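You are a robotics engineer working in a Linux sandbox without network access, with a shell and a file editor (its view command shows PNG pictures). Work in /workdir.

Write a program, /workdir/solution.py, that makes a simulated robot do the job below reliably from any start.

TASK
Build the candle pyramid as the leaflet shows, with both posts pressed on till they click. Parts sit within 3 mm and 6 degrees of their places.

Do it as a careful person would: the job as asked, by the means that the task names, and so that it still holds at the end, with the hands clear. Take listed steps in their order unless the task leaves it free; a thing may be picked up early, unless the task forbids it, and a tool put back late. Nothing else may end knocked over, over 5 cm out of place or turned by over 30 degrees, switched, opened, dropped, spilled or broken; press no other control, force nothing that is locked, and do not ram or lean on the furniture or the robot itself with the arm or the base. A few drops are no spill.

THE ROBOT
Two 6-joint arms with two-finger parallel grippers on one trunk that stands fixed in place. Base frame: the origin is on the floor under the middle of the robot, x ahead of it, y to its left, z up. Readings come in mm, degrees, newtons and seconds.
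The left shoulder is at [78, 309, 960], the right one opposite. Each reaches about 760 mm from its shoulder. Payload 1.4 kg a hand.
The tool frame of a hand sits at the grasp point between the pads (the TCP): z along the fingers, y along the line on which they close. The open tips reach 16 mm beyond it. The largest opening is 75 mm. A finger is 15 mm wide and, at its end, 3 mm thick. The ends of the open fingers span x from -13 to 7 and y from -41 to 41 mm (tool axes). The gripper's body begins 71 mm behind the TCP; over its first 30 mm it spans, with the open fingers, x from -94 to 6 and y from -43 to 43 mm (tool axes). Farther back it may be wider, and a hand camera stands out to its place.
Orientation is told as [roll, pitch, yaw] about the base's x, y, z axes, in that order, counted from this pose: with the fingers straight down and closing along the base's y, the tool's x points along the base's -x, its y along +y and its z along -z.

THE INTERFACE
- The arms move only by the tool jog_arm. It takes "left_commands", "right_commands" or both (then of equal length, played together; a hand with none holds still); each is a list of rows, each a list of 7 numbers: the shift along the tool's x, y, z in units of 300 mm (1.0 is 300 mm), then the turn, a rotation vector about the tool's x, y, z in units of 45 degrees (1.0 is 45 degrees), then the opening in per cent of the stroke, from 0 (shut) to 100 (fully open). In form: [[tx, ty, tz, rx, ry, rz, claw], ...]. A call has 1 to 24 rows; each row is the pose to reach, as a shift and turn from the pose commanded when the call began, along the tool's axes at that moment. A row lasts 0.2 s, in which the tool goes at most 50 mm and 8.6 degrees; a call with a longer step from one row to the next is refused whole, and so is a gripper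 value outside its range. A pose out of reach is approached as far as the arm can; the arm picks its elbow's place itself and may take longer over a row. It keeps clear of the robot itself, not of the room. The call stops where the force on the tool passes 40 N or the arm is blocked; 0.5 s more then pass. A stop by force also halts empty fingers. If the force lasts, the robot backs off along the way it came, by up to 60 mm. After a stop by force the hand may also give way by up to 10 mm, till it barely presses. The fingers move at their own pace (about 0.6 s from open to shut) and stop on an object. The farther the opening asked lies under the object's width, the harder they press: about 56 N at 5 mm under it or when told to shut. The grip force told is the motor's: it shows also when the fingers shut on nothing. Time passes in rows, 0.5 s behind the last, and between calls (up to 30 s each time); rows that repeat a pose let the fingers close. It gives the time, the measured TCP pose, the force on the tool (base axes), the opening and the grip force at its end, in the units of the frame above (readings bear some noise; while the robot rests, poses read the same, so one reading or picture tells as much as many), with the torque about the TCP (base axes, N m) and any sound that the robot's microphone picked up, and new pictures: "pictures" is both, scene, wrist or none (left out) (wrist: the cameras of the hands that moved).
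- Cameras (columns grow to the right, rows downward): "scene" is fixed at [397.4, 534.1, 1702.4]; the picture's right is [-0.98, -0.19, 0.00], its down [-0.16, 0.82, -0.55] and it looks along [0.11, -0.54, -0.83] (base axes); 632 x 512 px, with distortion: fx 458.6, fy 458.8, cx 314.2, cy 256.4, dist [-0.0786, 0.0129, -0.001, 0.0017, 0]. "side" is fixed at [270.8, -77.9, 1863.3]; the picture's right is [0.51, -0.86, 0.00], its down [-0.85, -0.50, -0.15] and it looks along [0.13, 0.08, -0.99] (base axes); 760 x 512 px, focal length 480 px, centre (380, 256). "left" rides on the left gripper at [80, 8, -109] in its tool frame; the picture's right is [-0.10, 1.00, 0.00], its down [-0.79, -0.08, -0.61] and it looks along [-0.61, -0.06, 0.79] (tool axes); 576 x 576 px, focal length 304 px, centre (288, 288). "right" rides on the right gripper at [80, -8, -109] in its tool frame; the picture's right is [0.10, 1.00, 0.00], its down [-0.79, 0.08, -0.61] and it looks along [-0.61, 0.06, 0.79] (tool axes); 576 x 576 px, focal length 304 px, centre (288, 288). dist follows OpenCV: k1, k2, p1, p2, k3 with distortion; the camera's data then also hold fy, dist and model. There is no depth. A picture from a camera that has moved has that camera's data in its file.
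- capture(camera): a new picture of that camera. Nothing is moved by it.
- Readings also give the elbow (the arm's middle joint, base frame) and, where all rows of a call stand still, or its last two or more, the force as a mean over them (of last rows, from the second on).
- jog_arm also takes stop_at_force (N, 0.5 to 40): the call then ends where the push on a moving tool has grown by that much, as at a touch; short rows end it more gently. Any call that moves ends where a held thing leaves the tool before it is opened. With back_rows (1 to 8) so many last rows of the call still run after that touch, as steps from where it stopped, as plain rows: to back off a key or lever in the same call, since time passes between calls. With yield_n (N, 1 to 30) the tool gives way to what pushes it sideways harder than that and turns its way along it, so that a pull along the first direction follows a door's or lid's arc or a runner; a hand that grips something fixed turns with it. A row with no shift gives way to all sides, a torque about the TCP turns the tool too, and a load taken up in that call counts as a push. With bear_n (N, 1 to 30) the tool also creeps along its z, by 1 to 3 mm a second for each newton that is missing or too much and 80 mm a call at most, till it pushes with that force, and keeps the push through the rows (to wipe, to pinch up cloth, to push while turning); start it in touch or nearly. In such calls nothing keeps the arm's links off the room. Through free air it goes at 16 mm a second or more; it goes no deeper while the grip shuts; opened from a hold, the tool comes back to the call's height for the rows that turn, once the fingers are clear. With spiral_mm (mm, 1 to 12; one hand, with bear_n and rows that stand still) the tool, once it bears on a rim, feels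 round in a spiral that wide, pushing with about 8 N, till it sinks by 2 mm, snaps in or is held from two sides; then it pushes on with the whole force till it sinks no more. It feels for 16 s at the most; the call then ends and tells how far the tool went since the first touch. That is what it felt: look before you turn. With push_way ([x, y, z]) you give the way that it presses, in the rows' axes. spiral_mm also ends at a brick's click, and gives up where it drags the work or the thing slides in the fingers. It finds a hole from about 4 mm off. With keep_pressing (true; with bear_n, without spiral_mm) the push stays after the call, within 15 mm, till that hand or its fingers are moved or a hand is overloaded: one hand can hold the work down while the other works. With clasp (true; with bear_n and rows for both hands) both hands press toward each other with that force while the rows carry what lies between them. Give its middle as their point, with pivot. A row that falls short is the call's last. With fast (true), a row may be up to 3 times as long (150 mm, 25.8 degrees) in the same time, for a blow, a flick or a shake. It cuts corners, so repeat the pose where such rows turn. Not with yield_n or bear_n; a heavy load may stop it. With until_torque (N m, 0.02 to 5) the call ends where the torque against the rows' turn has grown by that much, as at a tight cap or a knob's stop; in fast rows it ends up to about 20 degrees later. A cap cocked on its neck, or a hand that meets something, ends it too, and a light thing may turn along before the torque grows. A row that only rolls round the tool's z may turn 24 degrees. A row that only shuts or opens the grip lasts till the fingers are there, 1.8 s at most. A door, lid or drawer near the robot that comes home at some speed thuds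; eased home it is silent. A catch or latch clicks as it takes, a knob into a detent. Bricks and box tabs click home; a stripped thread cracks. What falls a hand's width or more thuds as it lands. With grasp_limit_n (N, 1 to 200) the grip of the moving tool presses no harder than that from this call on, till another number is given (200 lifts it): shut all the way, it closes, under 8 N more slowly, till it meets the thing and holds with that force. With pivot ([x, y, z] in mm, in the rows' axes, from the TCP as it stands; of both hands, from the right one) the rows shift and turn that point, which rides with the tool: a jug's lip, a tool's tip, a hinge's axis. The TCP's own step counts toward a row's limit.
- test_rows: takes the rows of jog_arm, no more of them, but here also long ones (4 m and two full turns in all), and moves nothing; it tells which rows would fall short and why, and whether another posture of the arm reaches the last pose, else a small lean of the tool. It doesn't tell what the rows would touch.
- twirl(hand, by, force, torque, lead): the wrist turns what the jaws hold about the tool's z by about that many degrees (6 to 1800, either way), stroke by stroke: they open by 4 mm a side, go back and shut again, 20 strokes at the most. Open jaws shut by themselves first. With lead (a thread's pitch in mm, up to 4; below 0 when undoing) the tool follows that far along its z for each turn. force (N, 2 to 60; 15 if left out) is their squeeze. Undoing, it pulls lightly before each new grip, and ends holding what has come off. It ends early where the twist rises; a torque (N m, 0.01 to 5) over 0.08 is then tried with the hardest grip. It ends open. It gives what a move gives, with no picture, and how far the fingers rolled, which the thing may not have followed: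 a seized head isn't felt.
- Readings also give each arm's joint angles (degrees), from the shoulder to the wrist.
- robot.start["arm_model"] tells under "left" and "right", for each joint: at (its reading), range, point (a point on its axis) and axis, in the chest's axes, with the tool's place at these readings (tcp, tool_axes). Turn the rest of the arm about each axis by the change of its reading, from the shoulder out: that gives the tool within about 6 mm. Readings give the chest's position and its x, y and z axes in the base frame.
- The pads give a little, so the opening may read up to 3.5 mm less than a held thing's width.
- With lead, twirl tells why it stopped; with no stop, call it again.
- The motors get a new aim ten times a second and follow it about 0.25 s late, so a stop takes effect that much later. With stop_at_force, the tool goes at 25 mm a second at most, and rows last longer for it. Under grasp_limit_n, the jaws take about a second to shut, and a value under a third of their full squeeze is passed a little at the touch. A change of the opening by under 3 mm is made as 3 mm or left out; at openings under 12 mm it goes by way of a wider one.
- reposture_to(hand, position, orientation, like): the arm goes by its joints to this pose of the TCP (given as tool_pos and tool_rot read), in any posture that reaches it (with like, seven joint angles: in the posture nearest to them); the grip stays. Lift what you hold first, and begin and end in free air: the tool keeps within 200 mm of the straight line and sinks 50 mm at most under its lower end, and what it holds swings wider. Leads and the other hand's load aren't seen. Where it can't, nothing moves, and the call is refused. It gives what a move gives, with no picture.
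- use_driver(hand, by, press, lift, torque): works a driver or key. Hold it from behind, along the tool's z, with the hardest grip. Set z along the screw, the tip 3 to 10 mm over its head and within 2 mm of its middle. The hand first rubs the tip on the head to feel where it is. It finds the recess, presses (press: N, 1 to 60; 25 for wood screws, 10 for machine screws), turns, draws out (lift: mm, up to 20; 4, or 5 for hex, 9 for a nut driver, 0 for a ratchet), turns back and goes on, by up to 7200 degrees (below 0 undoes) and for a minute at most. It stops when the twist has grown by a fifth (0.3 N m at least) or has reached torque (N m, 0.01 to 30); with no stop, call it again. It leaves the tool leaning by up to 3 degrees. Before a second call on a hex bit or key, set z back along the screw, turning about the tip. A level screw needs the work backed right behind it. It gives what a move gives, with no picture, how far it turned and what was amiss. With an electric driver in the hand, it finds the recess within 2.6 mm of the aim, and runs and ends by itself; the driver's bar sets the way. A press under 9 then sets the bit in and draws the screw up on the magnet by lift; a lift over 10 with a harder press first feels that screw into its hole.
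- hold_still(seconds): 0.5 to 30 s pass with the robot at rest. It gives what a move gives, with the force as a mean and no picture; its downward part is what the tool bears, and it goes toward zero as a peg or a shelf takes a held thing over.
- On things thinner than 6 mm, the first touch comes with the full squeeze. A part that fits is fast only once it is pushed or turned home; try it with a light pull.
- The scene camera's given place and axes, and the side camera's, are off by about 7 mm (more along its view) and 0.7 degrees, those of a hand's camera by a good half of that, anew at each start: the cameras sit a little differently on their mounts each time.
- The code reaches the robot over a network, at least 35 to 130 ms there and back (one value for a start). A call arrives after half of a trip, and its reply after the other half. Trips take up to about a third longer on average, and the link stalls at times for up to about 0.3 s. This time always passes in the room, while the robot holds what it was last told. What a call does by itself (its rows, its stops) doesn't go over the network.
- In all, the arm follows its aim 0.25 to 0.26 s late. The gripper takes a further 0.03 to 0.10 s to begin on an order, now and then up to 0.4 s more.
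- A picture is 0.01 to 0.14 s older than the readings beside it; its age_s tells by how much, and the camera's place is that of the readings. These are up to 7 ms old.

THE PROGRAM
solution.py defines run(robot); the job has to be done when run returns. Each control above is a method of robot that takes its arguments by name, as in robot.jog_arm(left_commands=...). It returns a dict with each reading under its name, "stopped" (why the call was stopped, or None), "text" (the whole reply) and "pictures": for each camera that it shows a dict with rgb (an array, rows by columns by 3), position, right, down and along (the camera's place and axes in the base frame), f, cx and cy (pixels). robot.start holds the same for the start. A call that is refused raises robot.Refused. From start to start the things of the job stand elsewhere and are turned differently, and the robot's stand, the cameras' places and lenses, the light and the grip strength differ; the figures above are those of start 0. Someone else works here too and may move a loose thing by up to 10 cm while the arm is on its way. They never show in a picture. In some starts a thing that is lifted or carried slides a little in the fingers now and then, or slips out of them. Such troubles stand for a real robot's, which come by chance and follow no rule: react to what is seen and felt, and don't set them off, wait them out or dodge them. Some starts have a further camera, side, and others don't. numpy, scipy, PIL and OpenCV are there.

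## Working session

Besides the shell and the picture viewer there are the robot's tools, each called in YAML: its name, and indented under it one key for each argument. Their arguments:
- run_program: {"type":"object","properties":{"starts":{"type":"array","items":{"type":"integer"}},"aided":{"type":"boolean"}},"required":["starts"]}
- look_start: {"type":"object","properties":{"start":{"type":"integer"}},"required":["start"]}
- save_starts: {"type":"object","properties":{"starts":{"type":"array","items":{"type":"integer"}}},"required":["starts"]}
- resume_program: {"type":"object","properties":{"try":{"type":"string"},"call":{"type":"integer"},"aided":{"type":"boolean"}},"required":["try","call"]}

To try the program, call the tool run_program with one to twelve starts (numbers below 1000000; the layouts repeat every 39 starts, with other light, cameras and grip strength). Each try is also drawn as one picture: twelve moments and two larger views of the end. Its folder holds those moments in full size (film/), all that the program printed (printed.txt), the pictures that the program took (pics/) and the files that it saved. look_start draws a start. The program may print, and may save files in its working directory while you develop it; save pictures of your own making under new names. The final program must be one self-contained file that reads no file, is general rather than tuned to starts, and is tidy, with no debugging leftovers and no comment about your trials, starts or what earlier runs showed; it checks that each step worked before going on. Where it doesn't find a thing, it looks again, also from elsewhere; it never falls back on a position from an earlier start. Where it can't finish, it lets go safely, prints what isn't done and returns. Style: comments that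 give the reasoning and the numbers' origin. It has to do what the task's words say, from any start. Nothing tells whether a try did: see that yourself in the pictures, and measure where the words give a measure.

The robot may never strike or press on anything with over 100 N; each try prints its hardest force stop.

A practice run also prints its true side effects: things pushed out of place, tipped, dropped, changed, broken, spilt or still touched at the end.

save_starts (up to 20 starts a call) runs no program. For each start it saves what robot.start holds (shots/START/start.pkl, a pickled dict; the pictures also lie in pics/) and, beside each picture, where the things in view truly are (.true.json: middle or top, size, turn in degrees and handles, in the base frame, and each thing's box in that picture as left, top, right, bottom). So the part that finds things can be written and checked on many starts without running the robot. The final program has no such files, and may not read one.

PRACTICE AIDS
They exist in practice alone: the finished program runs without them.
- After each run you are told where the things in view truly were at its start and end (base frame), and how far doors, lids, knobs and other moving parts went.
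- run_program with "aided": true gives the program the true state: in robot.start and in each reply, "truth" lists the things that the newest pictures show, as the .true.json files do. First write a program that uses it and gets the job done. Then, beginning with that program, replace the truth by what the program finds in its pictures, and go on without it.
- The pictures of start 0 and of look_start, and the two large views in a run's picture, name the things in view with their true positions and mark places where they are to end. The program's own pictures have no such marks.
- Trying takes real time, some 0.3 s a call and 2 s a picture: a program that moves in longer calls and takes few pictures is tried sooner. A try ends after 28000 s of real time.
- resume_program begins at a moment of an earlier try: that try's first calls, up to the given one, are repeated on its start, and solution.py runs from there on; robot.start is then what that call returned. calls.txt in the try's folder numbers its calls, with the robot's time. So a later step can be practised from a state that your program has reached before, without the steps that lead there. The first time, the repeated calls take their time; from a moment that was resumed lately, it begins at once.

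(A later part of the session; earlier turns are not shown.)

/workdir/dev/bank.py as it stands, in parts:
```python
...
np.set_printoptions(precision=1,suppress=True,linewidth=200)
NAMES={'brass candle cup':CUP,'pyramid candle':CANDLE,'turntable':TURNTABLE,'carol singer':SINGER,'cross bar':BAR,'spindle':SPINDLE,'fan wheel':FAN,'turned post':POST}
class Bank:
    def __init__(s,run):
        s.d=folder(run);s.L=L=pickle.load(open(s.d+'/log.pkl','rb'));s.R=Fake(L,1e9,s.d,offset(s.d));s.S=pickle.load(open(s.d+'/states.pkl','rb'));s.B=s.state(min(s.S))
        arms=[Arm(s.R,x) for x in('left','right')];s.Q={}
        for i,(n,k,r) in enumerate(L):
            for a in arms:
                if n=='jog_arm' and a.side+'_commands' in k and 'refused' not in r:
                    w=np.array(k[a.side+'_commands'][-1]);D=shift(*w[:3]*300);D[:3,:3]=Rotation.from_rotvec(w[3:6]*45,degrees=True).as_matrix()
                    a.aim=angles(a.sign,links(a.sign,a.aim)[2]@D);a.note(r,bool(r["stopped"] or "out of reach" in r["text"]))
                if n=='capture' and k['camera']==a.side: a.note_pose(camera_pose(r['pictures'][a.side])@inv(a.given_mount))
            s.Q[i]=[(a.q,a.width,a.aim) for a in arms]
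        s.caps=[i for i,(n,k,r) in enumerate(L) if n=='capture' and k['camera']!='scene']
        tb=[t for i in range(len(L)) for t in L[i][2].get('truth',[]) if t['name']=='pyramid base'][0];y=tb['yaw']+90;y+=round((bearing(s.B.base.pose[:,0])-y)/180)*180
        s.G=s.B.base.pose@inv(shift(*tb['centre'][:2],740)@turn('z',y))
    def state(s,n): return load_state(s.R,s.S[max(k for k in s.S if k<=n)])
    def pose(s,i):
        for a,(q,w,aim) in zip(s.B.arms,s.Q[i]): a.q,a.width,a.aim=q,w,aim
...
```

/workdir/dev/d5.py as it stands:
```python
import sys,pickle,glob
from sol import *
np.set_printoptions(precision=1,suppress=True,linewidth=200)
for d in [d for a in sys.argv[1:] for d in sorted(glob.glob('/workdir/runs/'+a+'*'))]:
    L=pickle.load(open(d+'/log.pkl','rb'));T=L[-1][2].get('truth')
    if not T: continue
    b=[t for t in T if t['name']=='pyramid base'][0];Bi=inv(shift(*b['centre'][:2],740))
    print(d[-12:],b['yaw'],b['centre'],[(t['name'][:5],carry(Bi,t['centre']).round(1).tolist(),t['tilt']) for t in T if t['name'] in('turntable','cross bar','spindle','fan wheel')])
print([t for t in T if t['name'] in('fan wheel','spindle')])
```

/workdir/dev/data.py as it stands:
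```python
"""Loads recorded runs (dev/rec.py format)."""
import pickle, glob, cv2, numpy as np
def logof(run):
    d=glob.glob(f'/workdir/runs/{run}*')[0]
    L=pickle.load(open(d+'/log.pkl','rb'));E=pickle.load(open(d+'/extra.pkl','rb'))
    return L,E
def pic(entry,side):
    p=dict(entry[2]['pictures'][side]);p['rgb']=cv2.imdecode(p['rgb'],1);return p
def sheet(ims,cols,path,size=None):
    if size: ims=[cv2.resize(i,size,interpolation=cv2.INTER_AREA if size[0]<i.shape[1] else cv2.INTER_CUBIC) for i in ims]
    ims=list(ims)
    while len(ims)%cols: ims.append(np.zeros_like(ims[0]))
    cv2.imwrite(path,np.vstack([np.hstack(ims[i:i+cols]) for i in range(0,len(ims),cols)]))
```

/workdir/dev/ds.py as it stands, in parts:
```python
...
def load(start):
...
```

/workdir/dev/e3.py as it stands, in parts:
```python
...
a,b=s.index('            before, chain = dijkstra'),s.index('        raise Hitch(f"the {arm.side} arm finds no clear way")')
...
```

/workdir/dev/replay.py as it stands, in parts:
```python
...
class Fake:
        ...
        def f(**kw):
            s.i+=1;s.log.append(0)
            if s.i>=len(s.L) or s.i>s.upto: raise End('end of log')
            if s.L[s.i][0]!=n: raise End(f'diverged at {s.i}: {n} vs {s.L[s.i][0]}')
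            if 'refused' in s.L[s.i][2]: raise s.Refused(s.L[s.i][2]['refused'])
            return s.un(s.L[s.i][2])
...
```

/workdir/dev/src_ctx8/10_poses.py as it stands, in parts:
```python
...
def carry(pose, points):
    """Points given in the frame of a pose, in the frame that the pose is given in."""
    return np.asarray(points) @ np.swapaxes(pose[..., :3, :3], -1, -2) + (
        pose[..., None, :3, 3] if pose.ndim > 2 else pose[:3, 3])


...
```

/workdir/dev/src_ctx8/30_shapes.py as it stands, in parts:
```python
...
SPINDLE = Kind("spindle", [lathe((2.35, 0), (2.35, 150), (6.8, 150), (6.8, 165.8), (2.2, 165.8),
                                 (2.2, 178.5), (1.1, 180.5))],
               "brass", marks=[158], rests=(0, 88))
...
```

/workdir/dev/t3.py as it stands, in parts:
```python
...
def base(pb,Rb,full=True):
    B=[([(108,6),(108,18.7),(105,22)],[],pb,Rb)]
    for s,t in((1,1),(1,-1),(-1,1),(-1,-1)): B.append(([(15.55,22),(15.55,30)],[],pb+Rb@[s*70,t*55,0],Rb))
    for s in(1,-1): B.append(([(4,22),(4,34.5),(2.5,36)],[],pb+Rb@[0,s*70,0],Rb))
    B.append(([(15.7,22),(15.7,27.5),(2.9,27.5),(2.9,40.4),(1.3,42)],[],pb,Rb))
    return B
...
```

View /workdir/runs/035_start169/film.png

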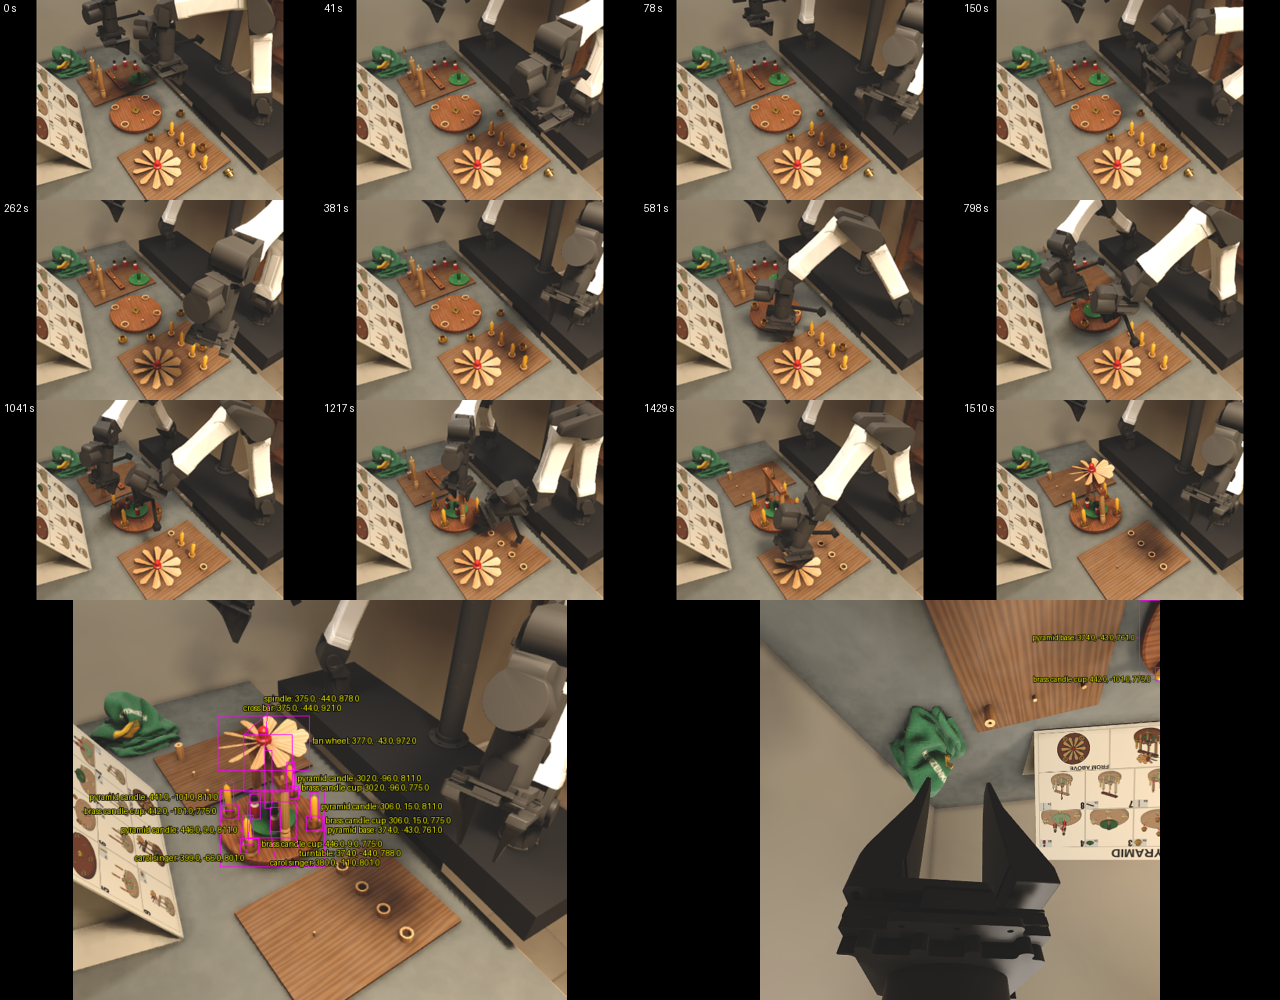

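```bash
cd /workdir/dev; cat bank.py rp.py; cat > d6.py <<'E'
from bank import *
np.set_printoptions(precision=1,suppress=True,linewidth=200)
for d in sorted(glob.glob('/workdir/runs/035*')):
    K=Bank(d.split('/')[-1]);S=pickle.load(open(d+'/states.pkl','rb'));ks=sorted(S)
    T=K.L[-1][2]['truth'];b=[t for t in T if t['name']=='pyramid base'][0];f=[t for t in T if t['name']=='fan wheel'][0]
    o=[]
    for k in ks[-2:]:
        B=K.state(k);sp=[t for t in B.things if t.kind is SPINDLE][0]
        o+=[B.base.pose[:2,2]*210,(carry(sp.pose,(0,0,185))-carry(B.base.pose,(0,0,232)))[:2]]
    print(d[-3:],*o,np.subtract(f['centre'],b['centre'])[:2])
E
python d6.py
```

```text
"""Bank(run): pictures and truth of a recorded try, for the current source."""
import os;os.environ['OPENBLAS_NUM_THREADS']='1'
import sol;from sol import *
import pickle,glob,zlib,time
from replay import Fake,draw,folder
from data import sheet
from rp import offset
np.set_printoptions(precision=1,suppress=True,linewidth=200)
NAMES={'brass candle cup':CUP,'pyramid candle':CANDLE,'turntable':TURNTABLE,'carol singer':SINGER,'cross bar':BAR,'spindle':SPINDLE,'fan wheel':FAN,'turned post':POST}
class Bank:
    def __init__(s,run):
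        s.d=folder(run);s.L=L=pickle.load(open(s.d+'/log.pkl','rb'));s.R=Fake(L,1e9,s.d,offset(s.d));s.S=pickle.load(open(s.d+'/states.pkl','rb'));s.B=s.state(min(s.S))
        arms=[Arm(s.R,x) for x in('left','right')];s.Q={}
        for i,(n,k,r) in enumerate(L):
            for a in arms:
                if n=='jog_arm' and a.side+'_commands' in k and 'refused' not in r:
                    w=np.array(k[a.side+'_commands'][-1]);D=shift(*w[:3]*300);D[:3,:3]=Rotation.from_rotvec(w[3:6]*45,degrees=True).as_matrix()
                    a.aim=angles(a.sign,links(a.sign,a.aim)[2]@D);a.note(r,bool(r["stopped"] or "out of reach" in r["text"]))
                if n=='capture' and k['camera']==a.side: a.note_pose(camera_pose(r['pictures'][a.side])@inv(a.given_mount))
            s.Q[i]=[(a.q,a.width,a.aim) for a in arms]
        s.caps=[i for i,(n,k,r) in enumerate(L) if n=='capture' and k['camera']!='scene']
        tb=[t for i in range(len(L)) for t in L[i][2].get('truth',[]) if t['name']=='pyramid base'][0];y=tb['yaw']+90;y+=round((bearing(s.B.base.pose[:,0])-y)/180)*180
        s.G=s.B.base.pose@inv(shift(*tb['centre'][:2],740)@turn('z',y))
    def state(s,n): return load_state(s.R,s.S[max(k for k in s.S if k<=n)])
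    def pose(s,i):
        for a,(q,w,aim) in zip(s.B.arms,s.Q[i]): a.q,a.width,a.aim=q,w,aim
    def pic(s,i):
        s.pose(i);s.R.i=i;side=s.L[i][1]['camera'];p=Picture(s.B.arms[side=='right'],s.R.un(s.L[i][2])['pictures'][side],s.B.arms);p.i=i;return p
    def truth(s,i=0): return [(NAMES[t['name']],carry(s.G,t['centre']),t['yaw']+bearing(s.G[:,0]),t['tilt']) for t in s.L[i][2]['truth'] if t['name'] in NAMES]
"""rp(run, call, upto, cur=False): replays build() from the checkpoint at or before `call`; cur=True uses the current source."""
import os;os.environ['OPENBLAS_NUM_THREADS']='1'
from replay import *
import io,contextlib,zlib
_L={}
def log(run):
    if run not in _L: _L.clear();_L[run]=pickle.load(open(folder(run)+'/log.pkl','rb'))
    return _L[run]
def module(path):
    M=types.ModuleType('m');sys.modules['m']=M;exec(compile(open(path).read(),path,'exec'),M.__dict__);M.FITS=[];return M
def offset(d):
    S=pickle.load(open(d+'/states.pkl','rb'));n=min(S,default=None);return 0 if n is None else pickle.loads(zlib.decompress(S[n]))['call']-n
_M={}
def rp(run,call,upto,cur=False,prep=None,callers=('track','locate','sits','follow_load'),go=True):
    d=folder(run);L=log(run);path='/workdir/dev/sol.py' if cur else d+'/solution.py'
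    key=open(path).read()
    if key not in _M: _M[key]=module(path);_M[key].fit0=_M[key].fit
    M=_M[key];M.FITS=[];M.TRACE.clear();M.L=L;M.R=R=Fake(L,upto,d,offset(d));M._R[:]=[R];M.LIMIT=(1e9,99)
    def fit(pictures,things,movers,others,*a,**k):
        r=M.fit0(pictures,things,movers,others,*a,**k);c=sys._getframe(1).f_code.co_name
        if callers is None or c in callers: M.FITS.append((R.i,c,[copy.copy(p) for p in pictures],[copy.copy(t) for t in things],[copy.copy(t) for t in others if t not in things]))
        return r
    M.fit=fit
    if prep: prep(M)
    if call==0: M.B=M.Builder(R)
    else:
        S=pickle.load(open(d+'/states.pkl','rb'));n=max(k for k in S if k<=call);R.i=n;R.log=[0]*(n+1);M.B=M.load_state(R,S[n])
    if go:
        try:
            with contextlib.redirect_stdout(io.StringIO()):
                if call==0: getattr(M.B,'prepare',M.B.survey)()
                M.B.build()
        except End as e: M.end=str(e)
    return M
def tiles(M,fits,size=240,pad=25,whole=False,tag=''):
    ims=[]
    for i,c,P,T,O in fits:
        for p in P:
            im=draw(M,p,T,O,None if whole else T[-1],size,pad);cv2.putText(im,f'{tag} {i} {c[:4]} {T[-1].score:.2f} n{T[-1].seen}',(3,14),0,.45,(255,255,255),1,cv2.LINE_AA);ims.append(im)
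    return ims
169 [-0.5 -0.2] [-0. -0.] [-1.1  0.5] [ 1.5 -1.6] [3. 0.]
172 [0.4 1.4] [0. 0.] [ 1.1 -0.1] [ 0.7 -3.5] [ 2. -2.]
178 [ 1.5 -0.5] [ 0. -0.] [ 1.2 -0.5] [ 0.8 -1.6] [ 2. -2.]
180 [0.8 0.3] [0. 0.] [ 1.  -0.8] [-0.8 -0.4] [0. 1.]
197 [-0.5  0.1] [-0.  0.] [ 1.5 -0.4] [1.1 0.5] [2. 1.]
213 [0.1 0.2] [0. 0.] [ 0.8 -0.5] [ 0.9 -1.1] [ 2. -2.]
223 [ 1.1 -0.6] [ 0. -0.] [ 0.9 -0.8] [ 0.5 -0.9] [2. 0.]
232 [0.9 0.7] [0. 0.] [1.7 0.6] [ 1.4 -0.6] [ 1. -2.]
```

```bash
cd /workdir/dev; cat hi.sh; for s in 169 178 180 197 223; do echo "#### $s"; grep -B9 -A0 HITCH ../runs/035_start$s/trace.txt | cut -c1-150; done
```

```text
#!/bin/bash
# hi.sh RUN [lines before] [max hitches]: trace before each hitch, without stock lines
grep -v " stock \| turn \| track " /workdir/runs/$1/trace.txt | grep -B${2:-6} -m${3:-8} HITCH | cut -c1-130
#### 169
74 == cup call 74
74 plan cup [231.3 369.9 754.4] 114.73 9.19
74   left tilt 92.00 stop
77   locate [0.0 -1.2 0.8] 0.36 755.21
80   locate [0.1 0.1 0.2] 0.32 755.42
81   at [-0.4 -1.0 -2.6 0.2 0.1 -0.2]
82   width 18.40 19.20
86   load 0.50 [-1.6 -0.1 -0.1 0.0 -0.8 -0.1] 2
93   locate [-4.6 -0.1 0.5] 0.18 756.10
93 HITCH the cup is not where it was
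#### 178
136   sunk [0.2 -0.0 -1.0 0.2 -0.2 -0.2]
137   again [-0.3 1.0 -7.7 0.4 0.0 -0.1]
138   relaxed [-0.3 1.4 -7.5 0.4 -0.0 -0.1]
143   track 0.63
143   sits cup [-0.2 0.7 -0.5] 1.28 0.47 276
143 == cup call 143
143 plan cup [350.7 2.0 755.0] 1.35 1.60
143   right tilt 36.00 
149   locate [1.8 -4.7 -1.1] 0.01 753.87
149 HITCH the cup is not where it was
#### 180
103 found cup [398.5 428.9 755.1] 114.37 0.67
103 == cup call 103
103 plan cup [398.5 428.9 755.1] 114.37 7.90
103   left tilt 84.00 stop
107   locate [-2.3 -1.9 -0.3] 0.56 754.87
110   locate [-0.6 0.6 -0.1] 0.52 754.80
111   at [-4.7 -2.9 -0.5 -2.0 1.1 0.9]
112   at [0.6 -0.0 0.7 -1.3 -0.4 1.1]
113   width 18.60 19.20
116 HITCH the left arm stopped: the cup has slipped out
--
197   sunk [-0.2 1.4 -2.9 0.4 0.7 -0.1]
198   again [-0.7 -0.5 -7.9 0.1 0.9 -0.3]
199   relaxed [-0.3 -0.1 -8.1 0.1 0.8 -0.3]
204   track 0.75
204   sits cup [-0.2 -0.6 -0.4] 0.78 0.61 275
204 == cup call 204
204 plan cup [358.9 94.2 753.9] 1.33 1.44
204   right tilt 32.00 
209   locate [-0.7 6.0 -0.0] 0.01 753.89
209 HITCH the cup is not where it was
#### 197
121 plan cup [225.9 196.0 758.7] 53.32 7.95
121   right tilt 56.00 stop
127   locate [1.3 3.3 -2.6] 0.34 756.11
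130   locate [0.9 -0.1 -0.1] 0.30 756.04
131   at [-1.5 -2.1 -2.9 0.6 -1.3 2.3]
132   at [-0.7 -1.3 -2.3 0.7 -1.6 2.2]
133   width 18.40 19.20
138   load 0.68 [0.1 -0.1 -2.4 -0.0 2.8 -0.1] 1
145   locate [-0.8 -2.3 -1.4] 0.19 765.35
145 HITCH the cup is not where it was
#### 223
213   track 0.64
213   sits cup [-0.1 0.5 -0.5] 0.79 0.59 284
213 == turntable call 213
213 plan turntable [401.4 -146.7 770.0] 0.01 0.42
213   left tilt 28.00 
219   locate [-0.6 -1.2 -0.4] 0.61 769.57
222   locate [-0.5 -0.2 -0.4] 0.57 769.12
223   at [0.2 -0.3 -1.7 0.1 0.2 -0.1]
224   width 17.20 17.60
227 HITCH the left arm stopped: the turntable has slipped out
--
642   sits post [0.9 1.2 -0.2] 0.65 0.61 307
642 == bar call 642
642 plan bar [504.4 -205.1 758.4] 0.63 4.32
642   right tilt 44.00 
648   locate [1.0 -0.5 0.4] 0.62 758.78
651   locate [0.7 -0.4 0.0] 0.63 758.79
652   at [-3.0 -0.4 -1.7 0.0 0.4 0.0]
653   at [-1.3 -1.3 -0.1 -0.1 -0.2 -0.1]
654   width 0.00 14.60
655 HITCH the fingers missed the bar
```

```bash
cd /workdir/dev; python d5.py 034 031 033 032 2>&1 | grep -v "^\[" | cut -c1-220
```

```text
034_start158 -90.0 [391.0, 81.0, 761.0] [('turnt', [0.0, -1.0, 48.0], 0), ('cross', [1.0, -1.0, 181.0], 0), ('spind', [1.0, -1.0, 138.0], 1), ('fan w', [2.0, 0.0, 232.0], 1)]
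034_start162 -90.0 [460.0, -40.0, 761.0] [('turnt', [0.0, 0.0, 48.0], 0), ('cross', [1.0, -1.0, 181.0], 0), ('spind', [1.0, -1.0, 138.0], 1), ('fan w', [2.0, -2.0, 232.0], 1)]
034_start169 -92.0 [374.0, -43.0, 761.0] [('turnt', [0.0, 0.0, 48.0], 0), ('cross', [1.0, 0.0, 181.0], 0), ('spind', [1.0, 0.0, 138.0], 1), ('fan w', [3.0, -1.0, 232.0], 1)]
034_start172 179.0 [343.0, -25.0, 761.0] [('turnt', [-113.0, -220.0, 29.0], 0), ('cross', [43.0, -245.0, 18.0], 0), ('spind', [92.0, -359.0, 99.0], 1), ('fan w', [77.0, 250.0, 28.0], 0)]
034_start174 -89.0 [589.0, 72.0, 761.0] [('turnt', [1.0, 0.0, 48.0], 0), ('cross', [0.0, 1.0, 181.0], 0), ('spind', [0.0, 1.0, 138.0], 1), ('fan w', [-2.0, 2.0, 232.0], 1)]
034_start178 -90.0 [510.0, -40.0, 761.0] [('turnt', [-44.0, -139.0, 36.0], 9), ('cross', [-5.0, -265.0, 18.0], 0), ('spind', [90.0, -346.0, 99.0], 1), ('fan w', [60.0, 265.0, 28.0], 0)]
034_start180 173.0 [560.0, 5.0, 761.0] [('turnt', [0.0, 0.0, 48.0], 0), ('cross', [-55.0, -260.0, 18.0], 0), ('spind', [40.0, -341.0, 99.0], 1), ('fan w', [18.0, 323.0, 28.0], 0)]
034_start193 -93.0 [608.0, 18.0, 761.0] [('turnt', [0.0, 0.0, 48.0], 0), ('cross', [1.0, 0.0, 181.0], 0), ('spind', [1.0, 0.0, 138.0], 1), ('fan w', [3.0, 1.0, 232.0], 1)]
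s/031_start0 -90.0 [576.0, -29.0, 761.0] [('turnt', [1.0, 0.0, 48.0], 0), ('cross', [0.0, 0.0, 181.0], 0), ('spind', [-1.0, 0.0, 138.0], 1), ('fan w', [-2.0, 1.0, 232.0], 1)]
s/031_start1 179.0 [341.0, 52.0, 761.0] [('turnt', [0.0, 0.0, 48.0], 0), ('cross', [1.0, 0.0, 181.0], 0), ('spind', [1.0, 0.0, 138.0], 1), ('fan w', [2.0, 1.0, 232.0], 1)]
/031_start13 -33.0 [390.0, 44.0, 766.0] [('turnt', [1.0, -1.0, 53.0], 3), ('cross', [2.0, -7.0, 186.0], 3), ('spind', [2.0, -6.0, 143.0], 3), ('fan w', [1.0, -12.0, 237.0], 3)]
/031_start16 179.0 [343.0, -25.0, 761.0] [('turnt', [0.0, 0.0, 48.0], 0), ('cross', [1.0, 1.0, 181.0], 0), ('spind', [-125.0, -344.0, 274.0], 117), ('fan w', [77.0, 250.0, 28.0], 0)]
/031_start18 -90.0 [589.0, 72.0, 761.0] [('turnt', [0.0, 0.0, 48.0], 0), ('cross', [1.0, -1.0, 181.0], 0), ('spind', [61.0, -358.0, 99.0], 1), ('fan w', [31.0, 253.0, 28.0], 0)]
s/031_start2 -90.0 [391.0, 81.0, 761.0] [('turnt', [0.0, 0.0, 48.0], 0), ('cross', [13.0, -287.0, 18.0], 0), ('spind', [106.0, -368.0, 99.0], 2), ('fan w', [79.0, 245.0, 28.0], 0)]
/031_start22 -39.0 [538.0, -66.0, 761.0] [('turnt', [0.0, 0.0, 48.0], 0), ('cross', [-41.0, -257.0, 18.0], 0), ('spind', [47.0, -348.0, 99.0], 1), ('fan w', [32.0, 291.0, 28.0], 0)]
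s/031_start6 25.0 [426.0, -212.0, 911.0] [('turnt', [-7.0, -5.0, 196.0], 19), ('cross', [59.0, -74.0, 18.0], 0), ('spind', [124.0, -177.0, 99.0], 1), ('fan w', [114.0, 459.0, 28.0], 0)]
s/033_start0 -90.0 [576.0, -29.0, 761.0] [('turnt', [-124.0, -218.0, 29.0], 0), ('cross', [-11.0, -220.0, 18.0], 0), ('spind', [74.0, -357.0, 99.0], 1), ('fan w', [44.0, 254.0, 28.0], 0)]
/032_start16 179.0 [343.0, -25.0, 761.0] [('turnt', [-122.0, -221.0, 29.0], 0), ('cross', [41.0, -248.0, 18.0], 0), ('spind', [86.0, -363.0, 100.0], 2), ('fan w', [77.0, 250.0, 28.0], 0)]
```

```bash
cd /workdir; cat src/60_bench.py src/70_plan.py
```

```text
# --------------------------------------------------------------------------------------------
# The bench: what stands where, and how the arms get about
# --------------------------------------------------------------------------------------------

# Large things come first, as they hide the small ones.
PARTS = {TURNTABLE: 1, FAN: 1, POST: 2, SPINDLE: 1, CANDLE: 4, BAR: 1, SINGER: 3, CUP: 4}
# Hand poses (x, y, yaw, tilt) from which the left camera covers its half of the table.
SURVEY = [(250, 370, 55, 0), (350, 390, 15, 10), (450, 370, 5, 25), (450, 190, -15, 25),
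          (360, 170, -15, 10), (260, 170, -72, 0), (235, 170, -12, 0), (240, 350, -65, 0),
          (260, 330, 0, 0)]
SURVEY_HEIGHTS = (985, 1030, 1085)  # at the first, the tips pass 35 mm over the spindle
PARKED = np.array([-20.0, -22, 112, 62, 90, 0])
WALL = 615  # the bench stands in a corner; its wall is about 650 mm to the right of the base
MARGIN = 22  # kept in fast moves, which stray by up to about 10 mm


def cell(points):
    """Index into maps of the GROUND grid."""
    index = np.round((points[..., :2] - GROUND[0, 0, :2]) / 3).astype(int)
    return tuple(np.moveaxis(np.clip(index, 0, np.subtract(GROUND.shape[:2], 1)), -1, 0))


def spheres(arm, q, width, loaded=True):
    """All of an arm's spheres and the points of its load, as centres and radii."""
    groups = arm_spheres(arm, q, width)
    if arm.load and loaded:
        skin = arm.load.kind.skin
        groups.append((carry(arm.links(q)[2] @ arm.grip, skin), np.zeros(len(skin))))
    return np.concatenate([c for c, _ in groups], -2), np.concatenate([r for _, r in groups])


def apart(first, second):
    """The distance between the arms, less a berth of 15 mm. Each is given as (arm, angles,
    opening), the first with a stack of angles."""
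    def whole(arm, q, width):
        centres, radii = spheres(arm, q, width)
        elbow = arm.links(q)[0][..., None, :3, 3]
        upper = elbow + ((60, 300 * arm.sign, 960) - elbow) * [[0.2], [0.4], [0.6]]
        return np.concatenate([centres, upper], -2), np.r_[radii, 42, 42, 42]
    (centres, radii), (others, sizes) = whole(*first), whole(*second)
    pairs = cdist(centres.reshape(-1, 3), others) - sizes
    return (pairs.min(1).reshape(centres.shape[:2]) - radii).min(1) - 15


class Bench:
    def __init__(self, robot):
        self.robot, self.arms = robot, [Arm(robot, side) for side in ("left", "right")]
        self.arms[0].partner, self.arms[1].partner = self.arms[::-1]
        self.things, self.base = [], None
        self.floor, self.room = np.full(GROUND.shape[:2], TRAY), np.zeros(GROUND.shape[:2])
        self.unknown = TRAY + SPINDLE.height - 5  # how high things not yet found may reach
        self.wall, self.back = -510, np.inf  # the room's limits to the right and ahead
        self.tours, self.vacated = 0, []  # the places from which things have gone
        self.handled = None  # the part that is being worked on
        self.aimed, self.failed = np.eye(4), []  # tool poses: the last tried, and those that failed

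    def built(self):
        return [self.base] + [thing for thing in self.things if thing.host]

    def loose(self, kind):
        return [thing for thing in self.things if thing.kind is kind and not thing.host]

    def missing(self, kind):
        return PARTS[kind] - sum(thing.kind is kind for thing in self.things)

    def besides(self, thing):
        return [other for other in self.things if other is not thing]

    def look(self, arm):
        raw = self.robot.capture(camera=arm.side)["pictures"][arm.side]
        arm.note_pose(camera_pose(raw) @ inv(arm.given_mount))
        if arm.load:
            arm.load.pose = arm.tool @ arm.grip
        return Picture(arm, raw, self.arms)

    def clearance(self, arm, q, width, handled=None):
        """For a stack of postures, the distances from things and from the ground; the robot's own
        parts count as things. In planning for a thing to be handled, that thing, any load and the
        other arm, which can make way, are left out."""
        centres, radii = spheres(arm, q, width, not handled)
        x, y, z = np.moveaxis(centres, -1, 0)
        # The robot guards the slab by its own readings, and by the aim, which leads by up to 9 mm.
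        read = carry(links(arm.sign, q)[2] @ inv(arm.links(q)[2]), centres)
        slab = np.minimum(slab_distance(centres) - 4, slab_distance(read) - 9)
        shoulders = np.maximum(np.hypot(x - 60, abs(y) - 300) - 60, z - 1020)
        room = np.minimum((np.minimum(np.minimum(slab, shoulders), y - self.wall) - radii).min(1), 30)
        for thing in set(self.things) - {handled, arm.load}:
            reach = thing.extent() + room[:, None] + radii
            near = cdist([thing.middle()], centres.reshape(-1, 3)).reshape(reach.shape) < reach
            if near.any():
                postures, parts = near.nonzero()
                np.minimum.at(room, postures, thing.distance(centres[near]) - radii[parts])
        if not handled:
            other = arm.partner
            room = np.minimum(room, apart((arm, q, width), (other, other.q, other.width)))
        return room, (z - radii - np.maximum(self.floor[cell(centres)], self.unknown)).min(1)

    def free(self, arm, q):
        """The room that an arm as it is, with its load, would have in a stack of postures."""
        return np.minimum(*self.clearance(arm, q, arm.width))

    def route(self, arm, goal):
        """The shortest chain of joint-space lines to a posture that keeps the margin, or as much
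        of it as its ends allow. Lines are only checked once a shortest chain uses them."""
        ends = np.array([arm.q, goal])
        tools, rooms = arm.links(ends)[2], np.array(self.clearance(arm, ends, arm.width))[:, None]
        if rooms[0, 0, 1] < -5:
            raise Hitch(f"the {arm.side} arm's goal is blocked")
        lifted, allowed = arm.angles(shift(z=np.array([[15, 35, 60, 100, 150, 210]]).T) @ tools)
        bent = (ends[:, None] + list(product((-14, 0, 14), (-45, -28, -14, -5), (-20, 0, 20, 40),
                                             (-30, 0, 30), [0], [0]))).reshape(-1, 6)
        vias = np.r_[lifted[allowed], bent[((bent > LOWEST) & (bent < HIGHEST)).all(1)]]

        def clear(q):
            # The room has to grow with the distance from an end, and fast among unknown things.
            away = cdist(arm.links(q)[2][:, :3, 3], tools[:, :3, 3])
            least = rooms - 1.5 + 0.12 * away
            least[1] += np.clip(-rooms[1], 0, 0.5 * away)
            return (self.clearance(arm, q, arm.width) > np.minimum(least.min(2), MARGIN)).all(0)
        nodes = np.r_[ends, vias[clear(vias)]]
        places = arm.links(nodes)[2][:, :3, 3]
        lengths = cdist(places, places) + 2 * cdist(nodes, nodes)
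        costs, checked = lengths + 80, set()
        for _ in range(600):
            before, path = dijkstra(costs, indices=0, return_predecessors=True)[1], [1]
            while path[0] > 0:
                path.insert(0, before[path[0]])
            if path[0] < 0:
                break
            for i, j in sorted(set(zip(path, path[1:])) - checked):
                if not clear(np.linspace(nodes[i], nodes[j], 3 + int(lengths[i, j] / 14))).all():
                    costs[i, j] = costs[j, i] = np.inf
                    break
                checked.add((i, j))
            else:
                return nodes[path[1:]]
        raise Hitch(f"the {arm.side} arm finds no clear way")

    def travel(self, arm, goal, rest=3):
        *vias, goal = self.route(arm, goal)
        for q in vias:
            arm.follow([q], 36)
        arm.follow([goal], 36, rest)

    def park(self, arm):
        if abs(arm.q - PARKED).max() > 5:
            self.travel(arm, PARKED, rest=0)

    def viewpoints(self, arm, target, ranges):
        """Free postures in which the camera has a target in the part of its picture that the
        fingers leave open."""
        yaw, tilt, far, above, aside = np.transpose(list(product(
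            np.arange(-130, 71, 12) * arm.sign, range(-8, 73, 10), ranges, (14, 27), (-18, 0, 18))))
        tools = hand_pose((0, 0, 0), yaw, tilt)
        eyes = tools @ arm.mount @ turn("x", above) @ turn("y", aside)
        tools[:, :3, 3] = target - eyes[:, :3, 2] * far[:, None] - eyes[:, :3, 3]
        q, allowed = arm.angles(tools)
        allowed &= ~behind_slab(target, (tools @ arm.mount)[:, :3, 3], 25)
        # Behind the kit stands the leaflet, which leans back by 30 degrees.
        allowed &= (carry(tools, [(0, 0, 0), (-94, 0, -85)]) @ (1, 0, -0.58) < self.back - 0.58 * TABLE).all(1)
        return q[allowed][self.free(arm, q[allowed]) > MARGIN + 3]

    def best_view(self, arm, points, ranges, beside=None, spare=None):
        """Goes to where the camera sees most of some points, from close by and across the sight
        line from an earlier camera. spare is a posture that the other arm is going to take."""
        target, other = points.mean(0), arm.partner
        q = self.viewpoints(arm, target, ranges)
        if spare is not None:
            q = q[apart((arm, q, arm.width), (other, spare, STROKE)) > MARGIN]
        eyes = (arm.links(q)[2] @ arm.mount)[:, :3, 3]
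        starts, ends = np.tile(points, (len(q), 1)), np.repeat(eyes, len(points), 0)
        hidden = np.any([thing.hides(starts, ends) for thing in self.things], 0)
        ways = (ends - starts) / norm(ends - starts, axis=1, keepdims=True)
        for centres, radii in arm_spheres(other, other.q, other.width):
            along = np.maximum(ways @ centres.T - (ways * starts).sum(1, keepdims=True), 0)
            hidden |= (cdist(starts, centres) ** 2 - along ** 2 < (1.25 * radii + 2) ** 2).any(1)
        ranges = norm(eyes - target, axis=1)
        merits = (1.05 - hidden.reshape(len(q), len(points)).mean(1)) / ranges
        if beside is not None:
            merits *= 0.1 + norm(np.cross(eyes - target, beside - target), axis=1) / ranges / norm(beside - target)
        q = q[np.argsort(-merits * (1 - norm(q - arm.q, axis=1) / 1500))]
        for _ in range(8):
            if len(q):
                with suppress(Hitch):
                    return self.travel(arm, q[0])
                q = q[norm(q - q[0], axis=1) > 30]
        raise Hitch(f"the {arm.side} camera finds no viewpoint")

    def inspect(self, place):
        """Close pictures of a place from two sides, as far as the nearer arm gets there."""
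        arm, pictures = self.arms[int(place[1] < 0)], []
        self.park(arm.partner)
        with suppress(Hitch):
            for _ in range(2):
                self.best_view(arm, place + circle(22, 8), (200, 250, 310, 380),
                               pictures[0].pose[:3, 3] if pictures else None)
                pictures.append(self.look(arm))
        return pictures

    def tour(self):
        """Pictures of the whole table, from higher up if the hand holds something long. Each
        further tour looks from somewhat other poses."""
        pictures, veer = [], (0, 18, -18)[self.tours % 3]
        self.tours += 1
        for arm in self.arms:
            self.park(arm.partner)
            for x, y, yaw, tilt in SURVEY:
                q, allowed = arm.angles(hand_pose((x, (y - veer) * arm.sign, SURVEY_HEIGHTS),
                                                  (yaw + veer) * arm.sign, tilt))
                with suppress(Hitch):
                    for posture in q[allowed & (self.free(arm, q) > MARGIN)][:1]:
                        self.travel(arm, posture)
                        pictures.append(self.look(arm))
        return pictures

    def sight(self, pictures, sightings):
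        """Adds the base's pose in each picture that shows it well, and calibrates by them all.
        Returns the arm of each sighting that agrees with the outcome."""
        for picture in pictures:
            picture.refresh()
            if self.base and not picture.shows(self.base.middle() + circle(70, 8)).any():
                continue
            seen = sight_base(picture, self.base.pose if self.things else None)
            if seen.score > 0.5:
                self.base = self.base or Thing(BASE, shift(*seen.pose[:2, 3], TABLE)
                                               @ turn("z", bearing(seen.pose[:, 0])))
                flipped = seen.pose[:3, 0] @ self.base.pose[:3, 0] < 0
                sightings[picture] = inv(picture.pose) @ seen.pose @ turn("z", 180 * flipped)
        if not sightings:
            raise Hitch("the pyramid's base is not to be seen")
        misfits = calibrate(self.arms, sightings.items(), self.base)
        trace("sight", len(misfits), misfits, self.base.pose[:3, 3])
        self.things = [self.base]
        return [picture.arm for picture, misfit in zip(sightings, misfits) if misfit < 2]

    def survey(self):
        """Calibrates both arms on the base, then finds the parts and the trays."""
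        self.things, self.base = [], None
        pictures, sightings = self.tour(), {}
        for arm in self.arms:
            find_mount(arm, [each for each in pictures if each.arm is arm])
        self.sight(pictures, sightings)
        self.wall = self.base.pose[1, 3] - WALL
        for arm in self.arms[::-1]:
            self.park(arm.partner)
            # Postures that differ as much as can be tell the joints' errors apart.
            choice = self.viewpoints(arm, self.base.middle(), (300, 350, 410))
            chosen = [choice[np.argmin(norm(choice - choice.mean(0), axis=1))]]
            while len(chosen) < 6:
                scale = np.array([2, 2, 2, 1, 1, 0.6])
                chosen.append(choice[cdist(choice * scale, chosen * scale).min(1).argmax()])
            while chosen:
                with suppress(Hitch):
                    self.travel(arm, chosen.pop(cdist([arm.q], chosen).argmin()))
                    pictures.append(self.look(arm))
        for _ in range(2):
            agreeing = self.sight([each for each in pictures if each not in sightings], sightings)
        if min(map(agreeing.count, self.arms)) < 5 or len(agreeing) < 0.8 * len(sightings):
            raise Hitch("the views of the base do not agree")
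        for picture in pictures:
            picture.refresh()
        for arm in self.arms:
            balance_colours(arm, pictures, self.base)
        self.find_parts(pictures, 0.09)
        self.map_floor(pictures)
        self.back = max(thing.middle()[0] + thing.kind.radius for thing in self.things)

    def find_parts(self, pictures, doubt):
        for kind in PARTS:
            if self.missing(kind):
                self.unknown = TRAY + max(each.height for each in PARTS if self.missing(each))
                self.find(pictures, kind, doubt)
        self.unknown = 0

    def find(self, pictures, kind, doubt):
        """Adds the best matches for those things of a kind that are not accounted for. A match
        that lies, or that passes by less than doubt, is looked at from close by first."""
        def vacant(point):
            return all(thing.distance(point[None])[0] > 1 for thing in self.things)

        def accept(match):
            trace("found", kind.name, match.middle(), lean(match.pose), match.score)
            self.things.append(match)
            if kind in HOLDERS and lean(match.pose) < 10:
                self.things.append(Thing(HOLDERS[kind], shift(*match.pose[:2, 3], TRAY)))
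        ground, matches, passing = GROUND.copy(), [], kind.passing
        ground[norm(GROUND - self.base.middle(), axis=2) < BASE.radius, 2] += 22  # the base's top
        for place in candidates(pictures, kind, ground, self.missing(kind) + 12):
            if self.missing(kind) and vacant(place + (0, 0, np.mean(kind.marks))):
                match = recognise(pictures, kind, place, self.things)
                if match.score > passing + 2 * doubt and lean(match.pose) < 10 and vacant(match.middle()):
                    accept(match)
                elif match.score > 0.15:
                    matches.append(match)
        doubtful = [match for match in matches if match.score < passing + doubt or lean(match.pose) > 10]
        looks = self.missing(kind) + 3
        while self.missing(kind) and matches:
            match = max(matches, key=lambda thing: thing.score)
            matches.remove(match)
            if not vacant(match.middle()):
                continue
            if match in doubtful and looks:
                looks -= 1
                mark = carry(match.pose, (0, 0, np.mean(kind.marks)))
                pictures += self.inspect(mark)
                place = np.r_[mark[:2], ground[cell(mark)][2]]
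                matches.append(recognise(pictures, kind, place, self.things, match.pose))
            elif match.score > passing:
                accept(match)

    def map_floor(self, pictures):
        """Tells trays from table by colour; hidden ground is taken to be like the nearest seen."""
        shares = []
        for colour, height in (("grey", TABLE), ("wood", TRAY)):
            ayes, views = votes(pictures, GROUND.reshape(-1, 3) + (0, 0, height - GROUND_LEVEL), colour, self.things)
            shares.append(cv2.GaussianBlur((ayes / (views + 0.3)).reshape(GROUND.shape[:2]), (0, 0), 0.8))
        table, tray = shares[0] > 0.55, cv2.morphologyEx(
            np.uint8(shares[1] > 0.45), cv2.MORPH_OPEN, np.ones((4, 4))) > 0
        hidden = cv2.dilate(np.uint8(views.reshape(table.shape) < 1), np.ones((5, 5))) > 0
        strange = cv2.morphologyEx(np.uint8(~(table | tray | hidden)), cv2.MORPH_OPEN, np.ones((5, 5))) > 0
        tray = tray[tuple(distance_transform_edt(~(table | tray), return_indices=True)[1])]
        self.floor = np.where(cv2.dilate(np.uint8(tray), np.ones((2, 2))), TRAY, TABLE)
        # The room's floor may look like the table, so only the ground among the things is trusted.
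        rims = np.concatenate([thing.middle() + circle(thing.kind.radius + 25, 16) for thing in self.things])
        among = cv2.fillConvexPoly(np.zeros(tray.shape, np.uint8),
                                   cv2.convexHull(np.int32(cell(rims)[::-1]).T), 1) > 0
        # How far the ground around each place is flat and bare.
        self.room = 3 * sum(distance_transform_edt(among & ~strange & level) for level in (tray, ~tray))


# --------------------------------------------------------------------------------------------
# Planning: which arm holds a thing how, and where it is put down on the way
# --------------------------------------------------------------------------------------------

# Per kind: the height of the grip on the axis, how far toward the fingertips that point lies, the
# thickness there, and a cost for the less secure grips.
GRIPS = {CUP: [(22, 10, 19.2, 0), (24.5, 10.5, 19.2, 0.3), (12, 8, 34, 1), (12, 11, 34, 1.5),
               (4, 11, 20.6, 2)],
         TURNTABLE: [(29, 7, 17.6, 0)],
         SINGER: [(20, 8, 18.2, 0), (25, 9, 17.8, 0.3), (23, 12, 18, 0.6), (10, 11, 18.6, 1.5)],
         CANDLE: [(50, 7, 14, 0), (52, 12, 14, 1)],
         POST: [(130, 4, 19.8, 0), (105, 4, 19.8, 0.4), (130, 11, 19.8, 1)],
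         BAR: [(8, 10, 24, 0), (10, 10, 24, 0.2), (12, 10, 24, 0.5)],
         SPINDLE: [(160, 10, 13.6, 0), (160, 12, 13.6, 0.6)],
         FAN: [(28, 9, 17.2, 0), (30.5, 10, 17.2, 0.3)]}
GAP = 6  # the least room between an open finger and the thing
HOVER = 20  # between the fingertips and a thing's top, or a thing and its seat, at the first look
EXTRA_MOVE = 5  # the cost of putting a thing down and taking it anew


class Holds:
    """The ways to hold a kind. A hold fixes the tool to the thing, but for a spin about the thing's
    axis, which is chosen anew at each place. pads is the point of the tool that meets the thing."""

    def __init__(self, kind):
        def hold(height, beyond, width, cost, pitch, yaw=0, roll=0, offset=0, aside=0):
            pads = shift(aside, 0, beyond)
            tool = (shift(0, offset, height) @ turn("z", yaw) @ turn("y", -pitch) @ turn("z", roll)
                    @ FINGERS_DOWN @ inv(pads))
            hand = np.concatenate(hand_spheres(width + 4))
            room = (Thing(kind, np.eye(4)).distance(carry(tool, hand[:, :3])) - hand[:, 3]).min()
            return [(tool, pads[:3, 3], width, cost)] * bool(room > 0.7 or aside)
        pitches = range(-148, 149, 4) if len(kind.rests) > 1 else range(-40, 61, 4)
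        holds = [hold(*grip, pitch) for grip in GRIPS[kind] for pitch in pitches]
        if kind is BAR:
            # Across its width, at some offset along it. Far from the arms that is out of reach; then
            # the fingertips' lower corners pinch its bush, which can be done from any side.
            holds = [hold(*grip, cost + (offset / 60) ** 2, pitch, 90, offset=offset)
                     for *grip, cost in GRIPS[kind] for pitch in pitches for offset in range(-60, 61, 20)]
            holds += [hold(16, 14.5, 14.6, 2.5, pitch, yaw, aside=4)
                      for yaw in range(0, 180, 12) for pitch in range(24, 53, 4)]
        if kind in (CUP, SINGER):  # by their ends, to get them out of a corner
            holds += [hold(kind.height / 2, 10, np.ptp(carry(turn("y", pitch), kind.skin)[:, 0]), 3, pitch, roll=roll)
                      for pitch in (range(54, 115, 12) if kind is CUP else [90]) for roll in (-90, 90)]
        self.tools, self.pads, self.widths, self.costs = map(np.array, zip(*chain(*holds)))
        self.spins = turn("z", np.arange(0, 360, 180 if kind is BAR else 12))

    def nearest(self, grip, width):
        """The hold that is most like the way in which a thing has come to sit in the hand."""
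        unlike = norm((inv(self.tools) - grip)[:, :3, 2:] * (60, 1), axis=(1, 2))
        return (unlike + abs(self.widths - width)).argmin()


HOLDS = {kind: Holds(kind) for kind in GRIPS}


def levelled(pose):
    """A round thing's pose, spun about its axis so that its y axis is level."""
    return shift(*pose[:3, 3]) @ turn("z", bearing(pose[:, 2])) @ turn("y", lean(pose))


def rise_over(thing, pose, tools):
    """How far above its grip the hand waits, so that the fingertips are over the thing's top."""
    top = carry(pose, thing.kind.skin)[:, 2].max()
    return np.maximum(top - tools[..., 2, 3], 5) + 12 + HOVER


def raised(tools, rise):
    """Tool poses lifted by rise. Near the slab they also back away, along the gap of the fingers."""
    way = np.cross(tools[..., :3, 1], (0, 0, 1))
    away = way[..., 0] * np.clip(SLAB_FRONT + 60 - tools[..., 0, 3], 0, 45)
    return shift(away * way[..., 0], away * way[..., 1], rise) @ tools


def pose_costs(bench, arm, thing, tools, rises, widths):
    """How awkward it is to come down to tool poses: 0 is ideal, and 5 is worth a detour."""
    q, allowed = arm.angles(tools)
    high, reached = arm.angles(raised(tools, rises))
    # Near its joints' limits, and with the elbow nearly straight, an arm is hard to steer.
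    slack = np.min([q - LOWEST, HIGHEST - q, high - LOWEST, HIGHEST - high], 0) / (8, 8, 25, 8, 20, 12)
    costs = 2 * (np.maximum(1 - slack, 0) ** 2).sum(1) + ((q[:, 4] - 90) / 70) ** 2 + (q[:, 5] / 130) ** 2
    costs += ((lean(tools @ FINGERS_DOWN) - 10) / 40) ** 2
    for failed in bench.failed:  # after a failure, rather try from another side
        costs += 2.5 * np.exp(-(norm((tools - failed) * (2, 2, 2, 1 / 30), axis=(1, 2)) ** 2))
    costs[~(allowed & reached)] = np.inf
    for postures in (q, high, (q + high) / 2):
        for width in np.unique(widths):
            pick = np.isfinite(costs) & (widths == width)
            if pick.any():
                things, ground = bench.clearance(arm, postures[pick], width, thing)
                costs[pick] += 3 * np.maximum(1 - things / 14, 0) ** 2 + np.maximum(1 - ground / 4, 0) ** 2
                # In a tight spot the fingers can open 3 mm less, and a tip may brush the ground.
                costs[pick] += np.where((things < -1.5) | (ground < -3), np.inf, 15 * (things < 2.5))
    return costs


def efforts(bench, arm, thing, pose, depth=None, only=slice(None)):
    """Per hold, the cost of having it on a thing at a pose, and the tool pose that goes with it.
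    depth is how far the thing is to be lowered into a seat; None means that it is to be taken."""
    holds = HOLDS[thing.kind]
    tools = (pose if thing.kind.period else levelled(pose)) @ holds.spins @ holds.tools[only, None]
    costs = np.full(tools.shape[:2], np.inf)
    tried = (tools[..., 2, 2] < -0.17) & ~behind_slab(
        pose[:3, 3], (shift(z=17) @ tools @ arm.mount)[..., :3, 3], 12)
    if tried.any():
        widths = np.broadcast_to(holds.widths[only, None], costs.shape)[tried] + 2 * GAP
        rises = np.maximum(rise_over(thing, pose, tools[tried]), (depth or 0) + HOVER)
        costs[tried] = pose_costs(bench, arm, thing, tools[tried], rises, widths)
    if thing.kind is POST and depth:  # a long lever folds the soft wrist before the post clicks
        costs += (norm((tools - arm.links(arm.angles(tools)[0])[1])[..., :2, 3], axis=2) / 150) ** 4
    best = np.arange(len(costs)), costs.argmin(1)
    return costs[best], tools[best]


def stops(bench, thing, tilt, count):
    """Poses in which a thing could be put down in one of its rests, at so many places: on bare,
    flat ground, well spread, and best where there is much room and both arms reach."""
    places = GROUND[::4, ::4][bench.room[::4, ::4] > (thing.extent() if tilt else thing.kind.radius) + 12]
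    places[:, 2] = bench.floor[cell(places)]
    room = np.min([other.distance(places + (0, 0, height)) for other in bench.besides(thing)
                   for height in (5, 20)] + [places[:, 0] - SLAB_FRONT - 40], 0) - thing.kind.radius
    merits = np.minimum(room, 60) - norm(abs(places[:, :2]) - (350, 200), axis=1) / 8
    for _ in range(count):
        if (room > 15).any():
            place = places[np.where(room > 15, merits, -np.inf).argmax()]
            room[norm(places - place, axis=1) < 60] = 0
            for yaw in range(0, 360, 45) if tilt else range(0, 180, 30) if thing.kind is BAR else [0]:
                pose = turn("z", yaw) @ turn("y", tilt)
                middle = carry(pose, (0, 0, thing.kind.height / 2))
                yield shift(*place + (-middle[0], -middle[1], thing.kind.rise(tilt))) @ pose


def plan(bench, things, goal, depth):
    """The first move of the cheapest way to get one of some like things to a goal pose, as (thing,
    arm, hold, stop). stop is None if the move ends at the goal; stops are tried if that is poor."""
    def both(thing, pose, depth):
        return np.array([efforts(bench, arm, thing, pose, depth)[0] for arm in bench.arms]
                        ) + HOLDS[thing.kind].costs / 2
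    kind, end = things[0].kind, both(things[0], goal, depth)
    # A thing that is still in a hand goes on from there.
    starts = [(arm.load, np.where(np.outer([each is arm for each in bench.arms],
                                           np.arange(end.shape[1]) == arm.hold), 0, np.inf))
              for arm in bench.arms if arm.load]
    thing, start = min(starts or [(thing, both(thing, thing.pose, None)) for thing in things],
                       key=lambda pair: (pair[1] + np.minimum(end, 7)).min()
                       - 20 * (lean(pair[0].pose) > 15))  # lying things first: they need more room
    # The spindle can't stand without its holder. The longer the search, the less is asked.
    further = chain(stops(bench, thing, 0, 30 * (kind is not SPINDLE)),
                    *[stops(bench, thing, tilt, 10) for tilt in kind.rests[1:]])
    poses, tables, totals = [None], [end], (start + end)[None]
    while np.isfinite(start.min() + end.min()) and totals.min() > 8 + len(poses) / 5:
        batch = list(islice(further, 8))
        if not batch:
            break
        poses += batch
        tables += [both(thing, pose, 0) for pose in batch]
        onward = np.r_[0, np.full(len(poses) - 1, np.inf)]
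        for _ in range(3):
            arriving = (tables + onward[:, None, None]).min(0)
            onward[1:] = EXTRA_MOVE + (tables + arriving).min((1, 2))[1:]
        totals = start + tables + onward[:, None, None]
    trace("plan", thing.kind.name, thing.middle(), lean(thing.pose), totals.min())
    if not np.isfinite(totals.min()):
        raise Hitch(f"no arm can bring a {kind.name} to its place")
    stop, side, hold = np.unravel_index(totals.argmin(), totals.shape)
    return thing, bench.arms[side], hold, poses[stop]
```

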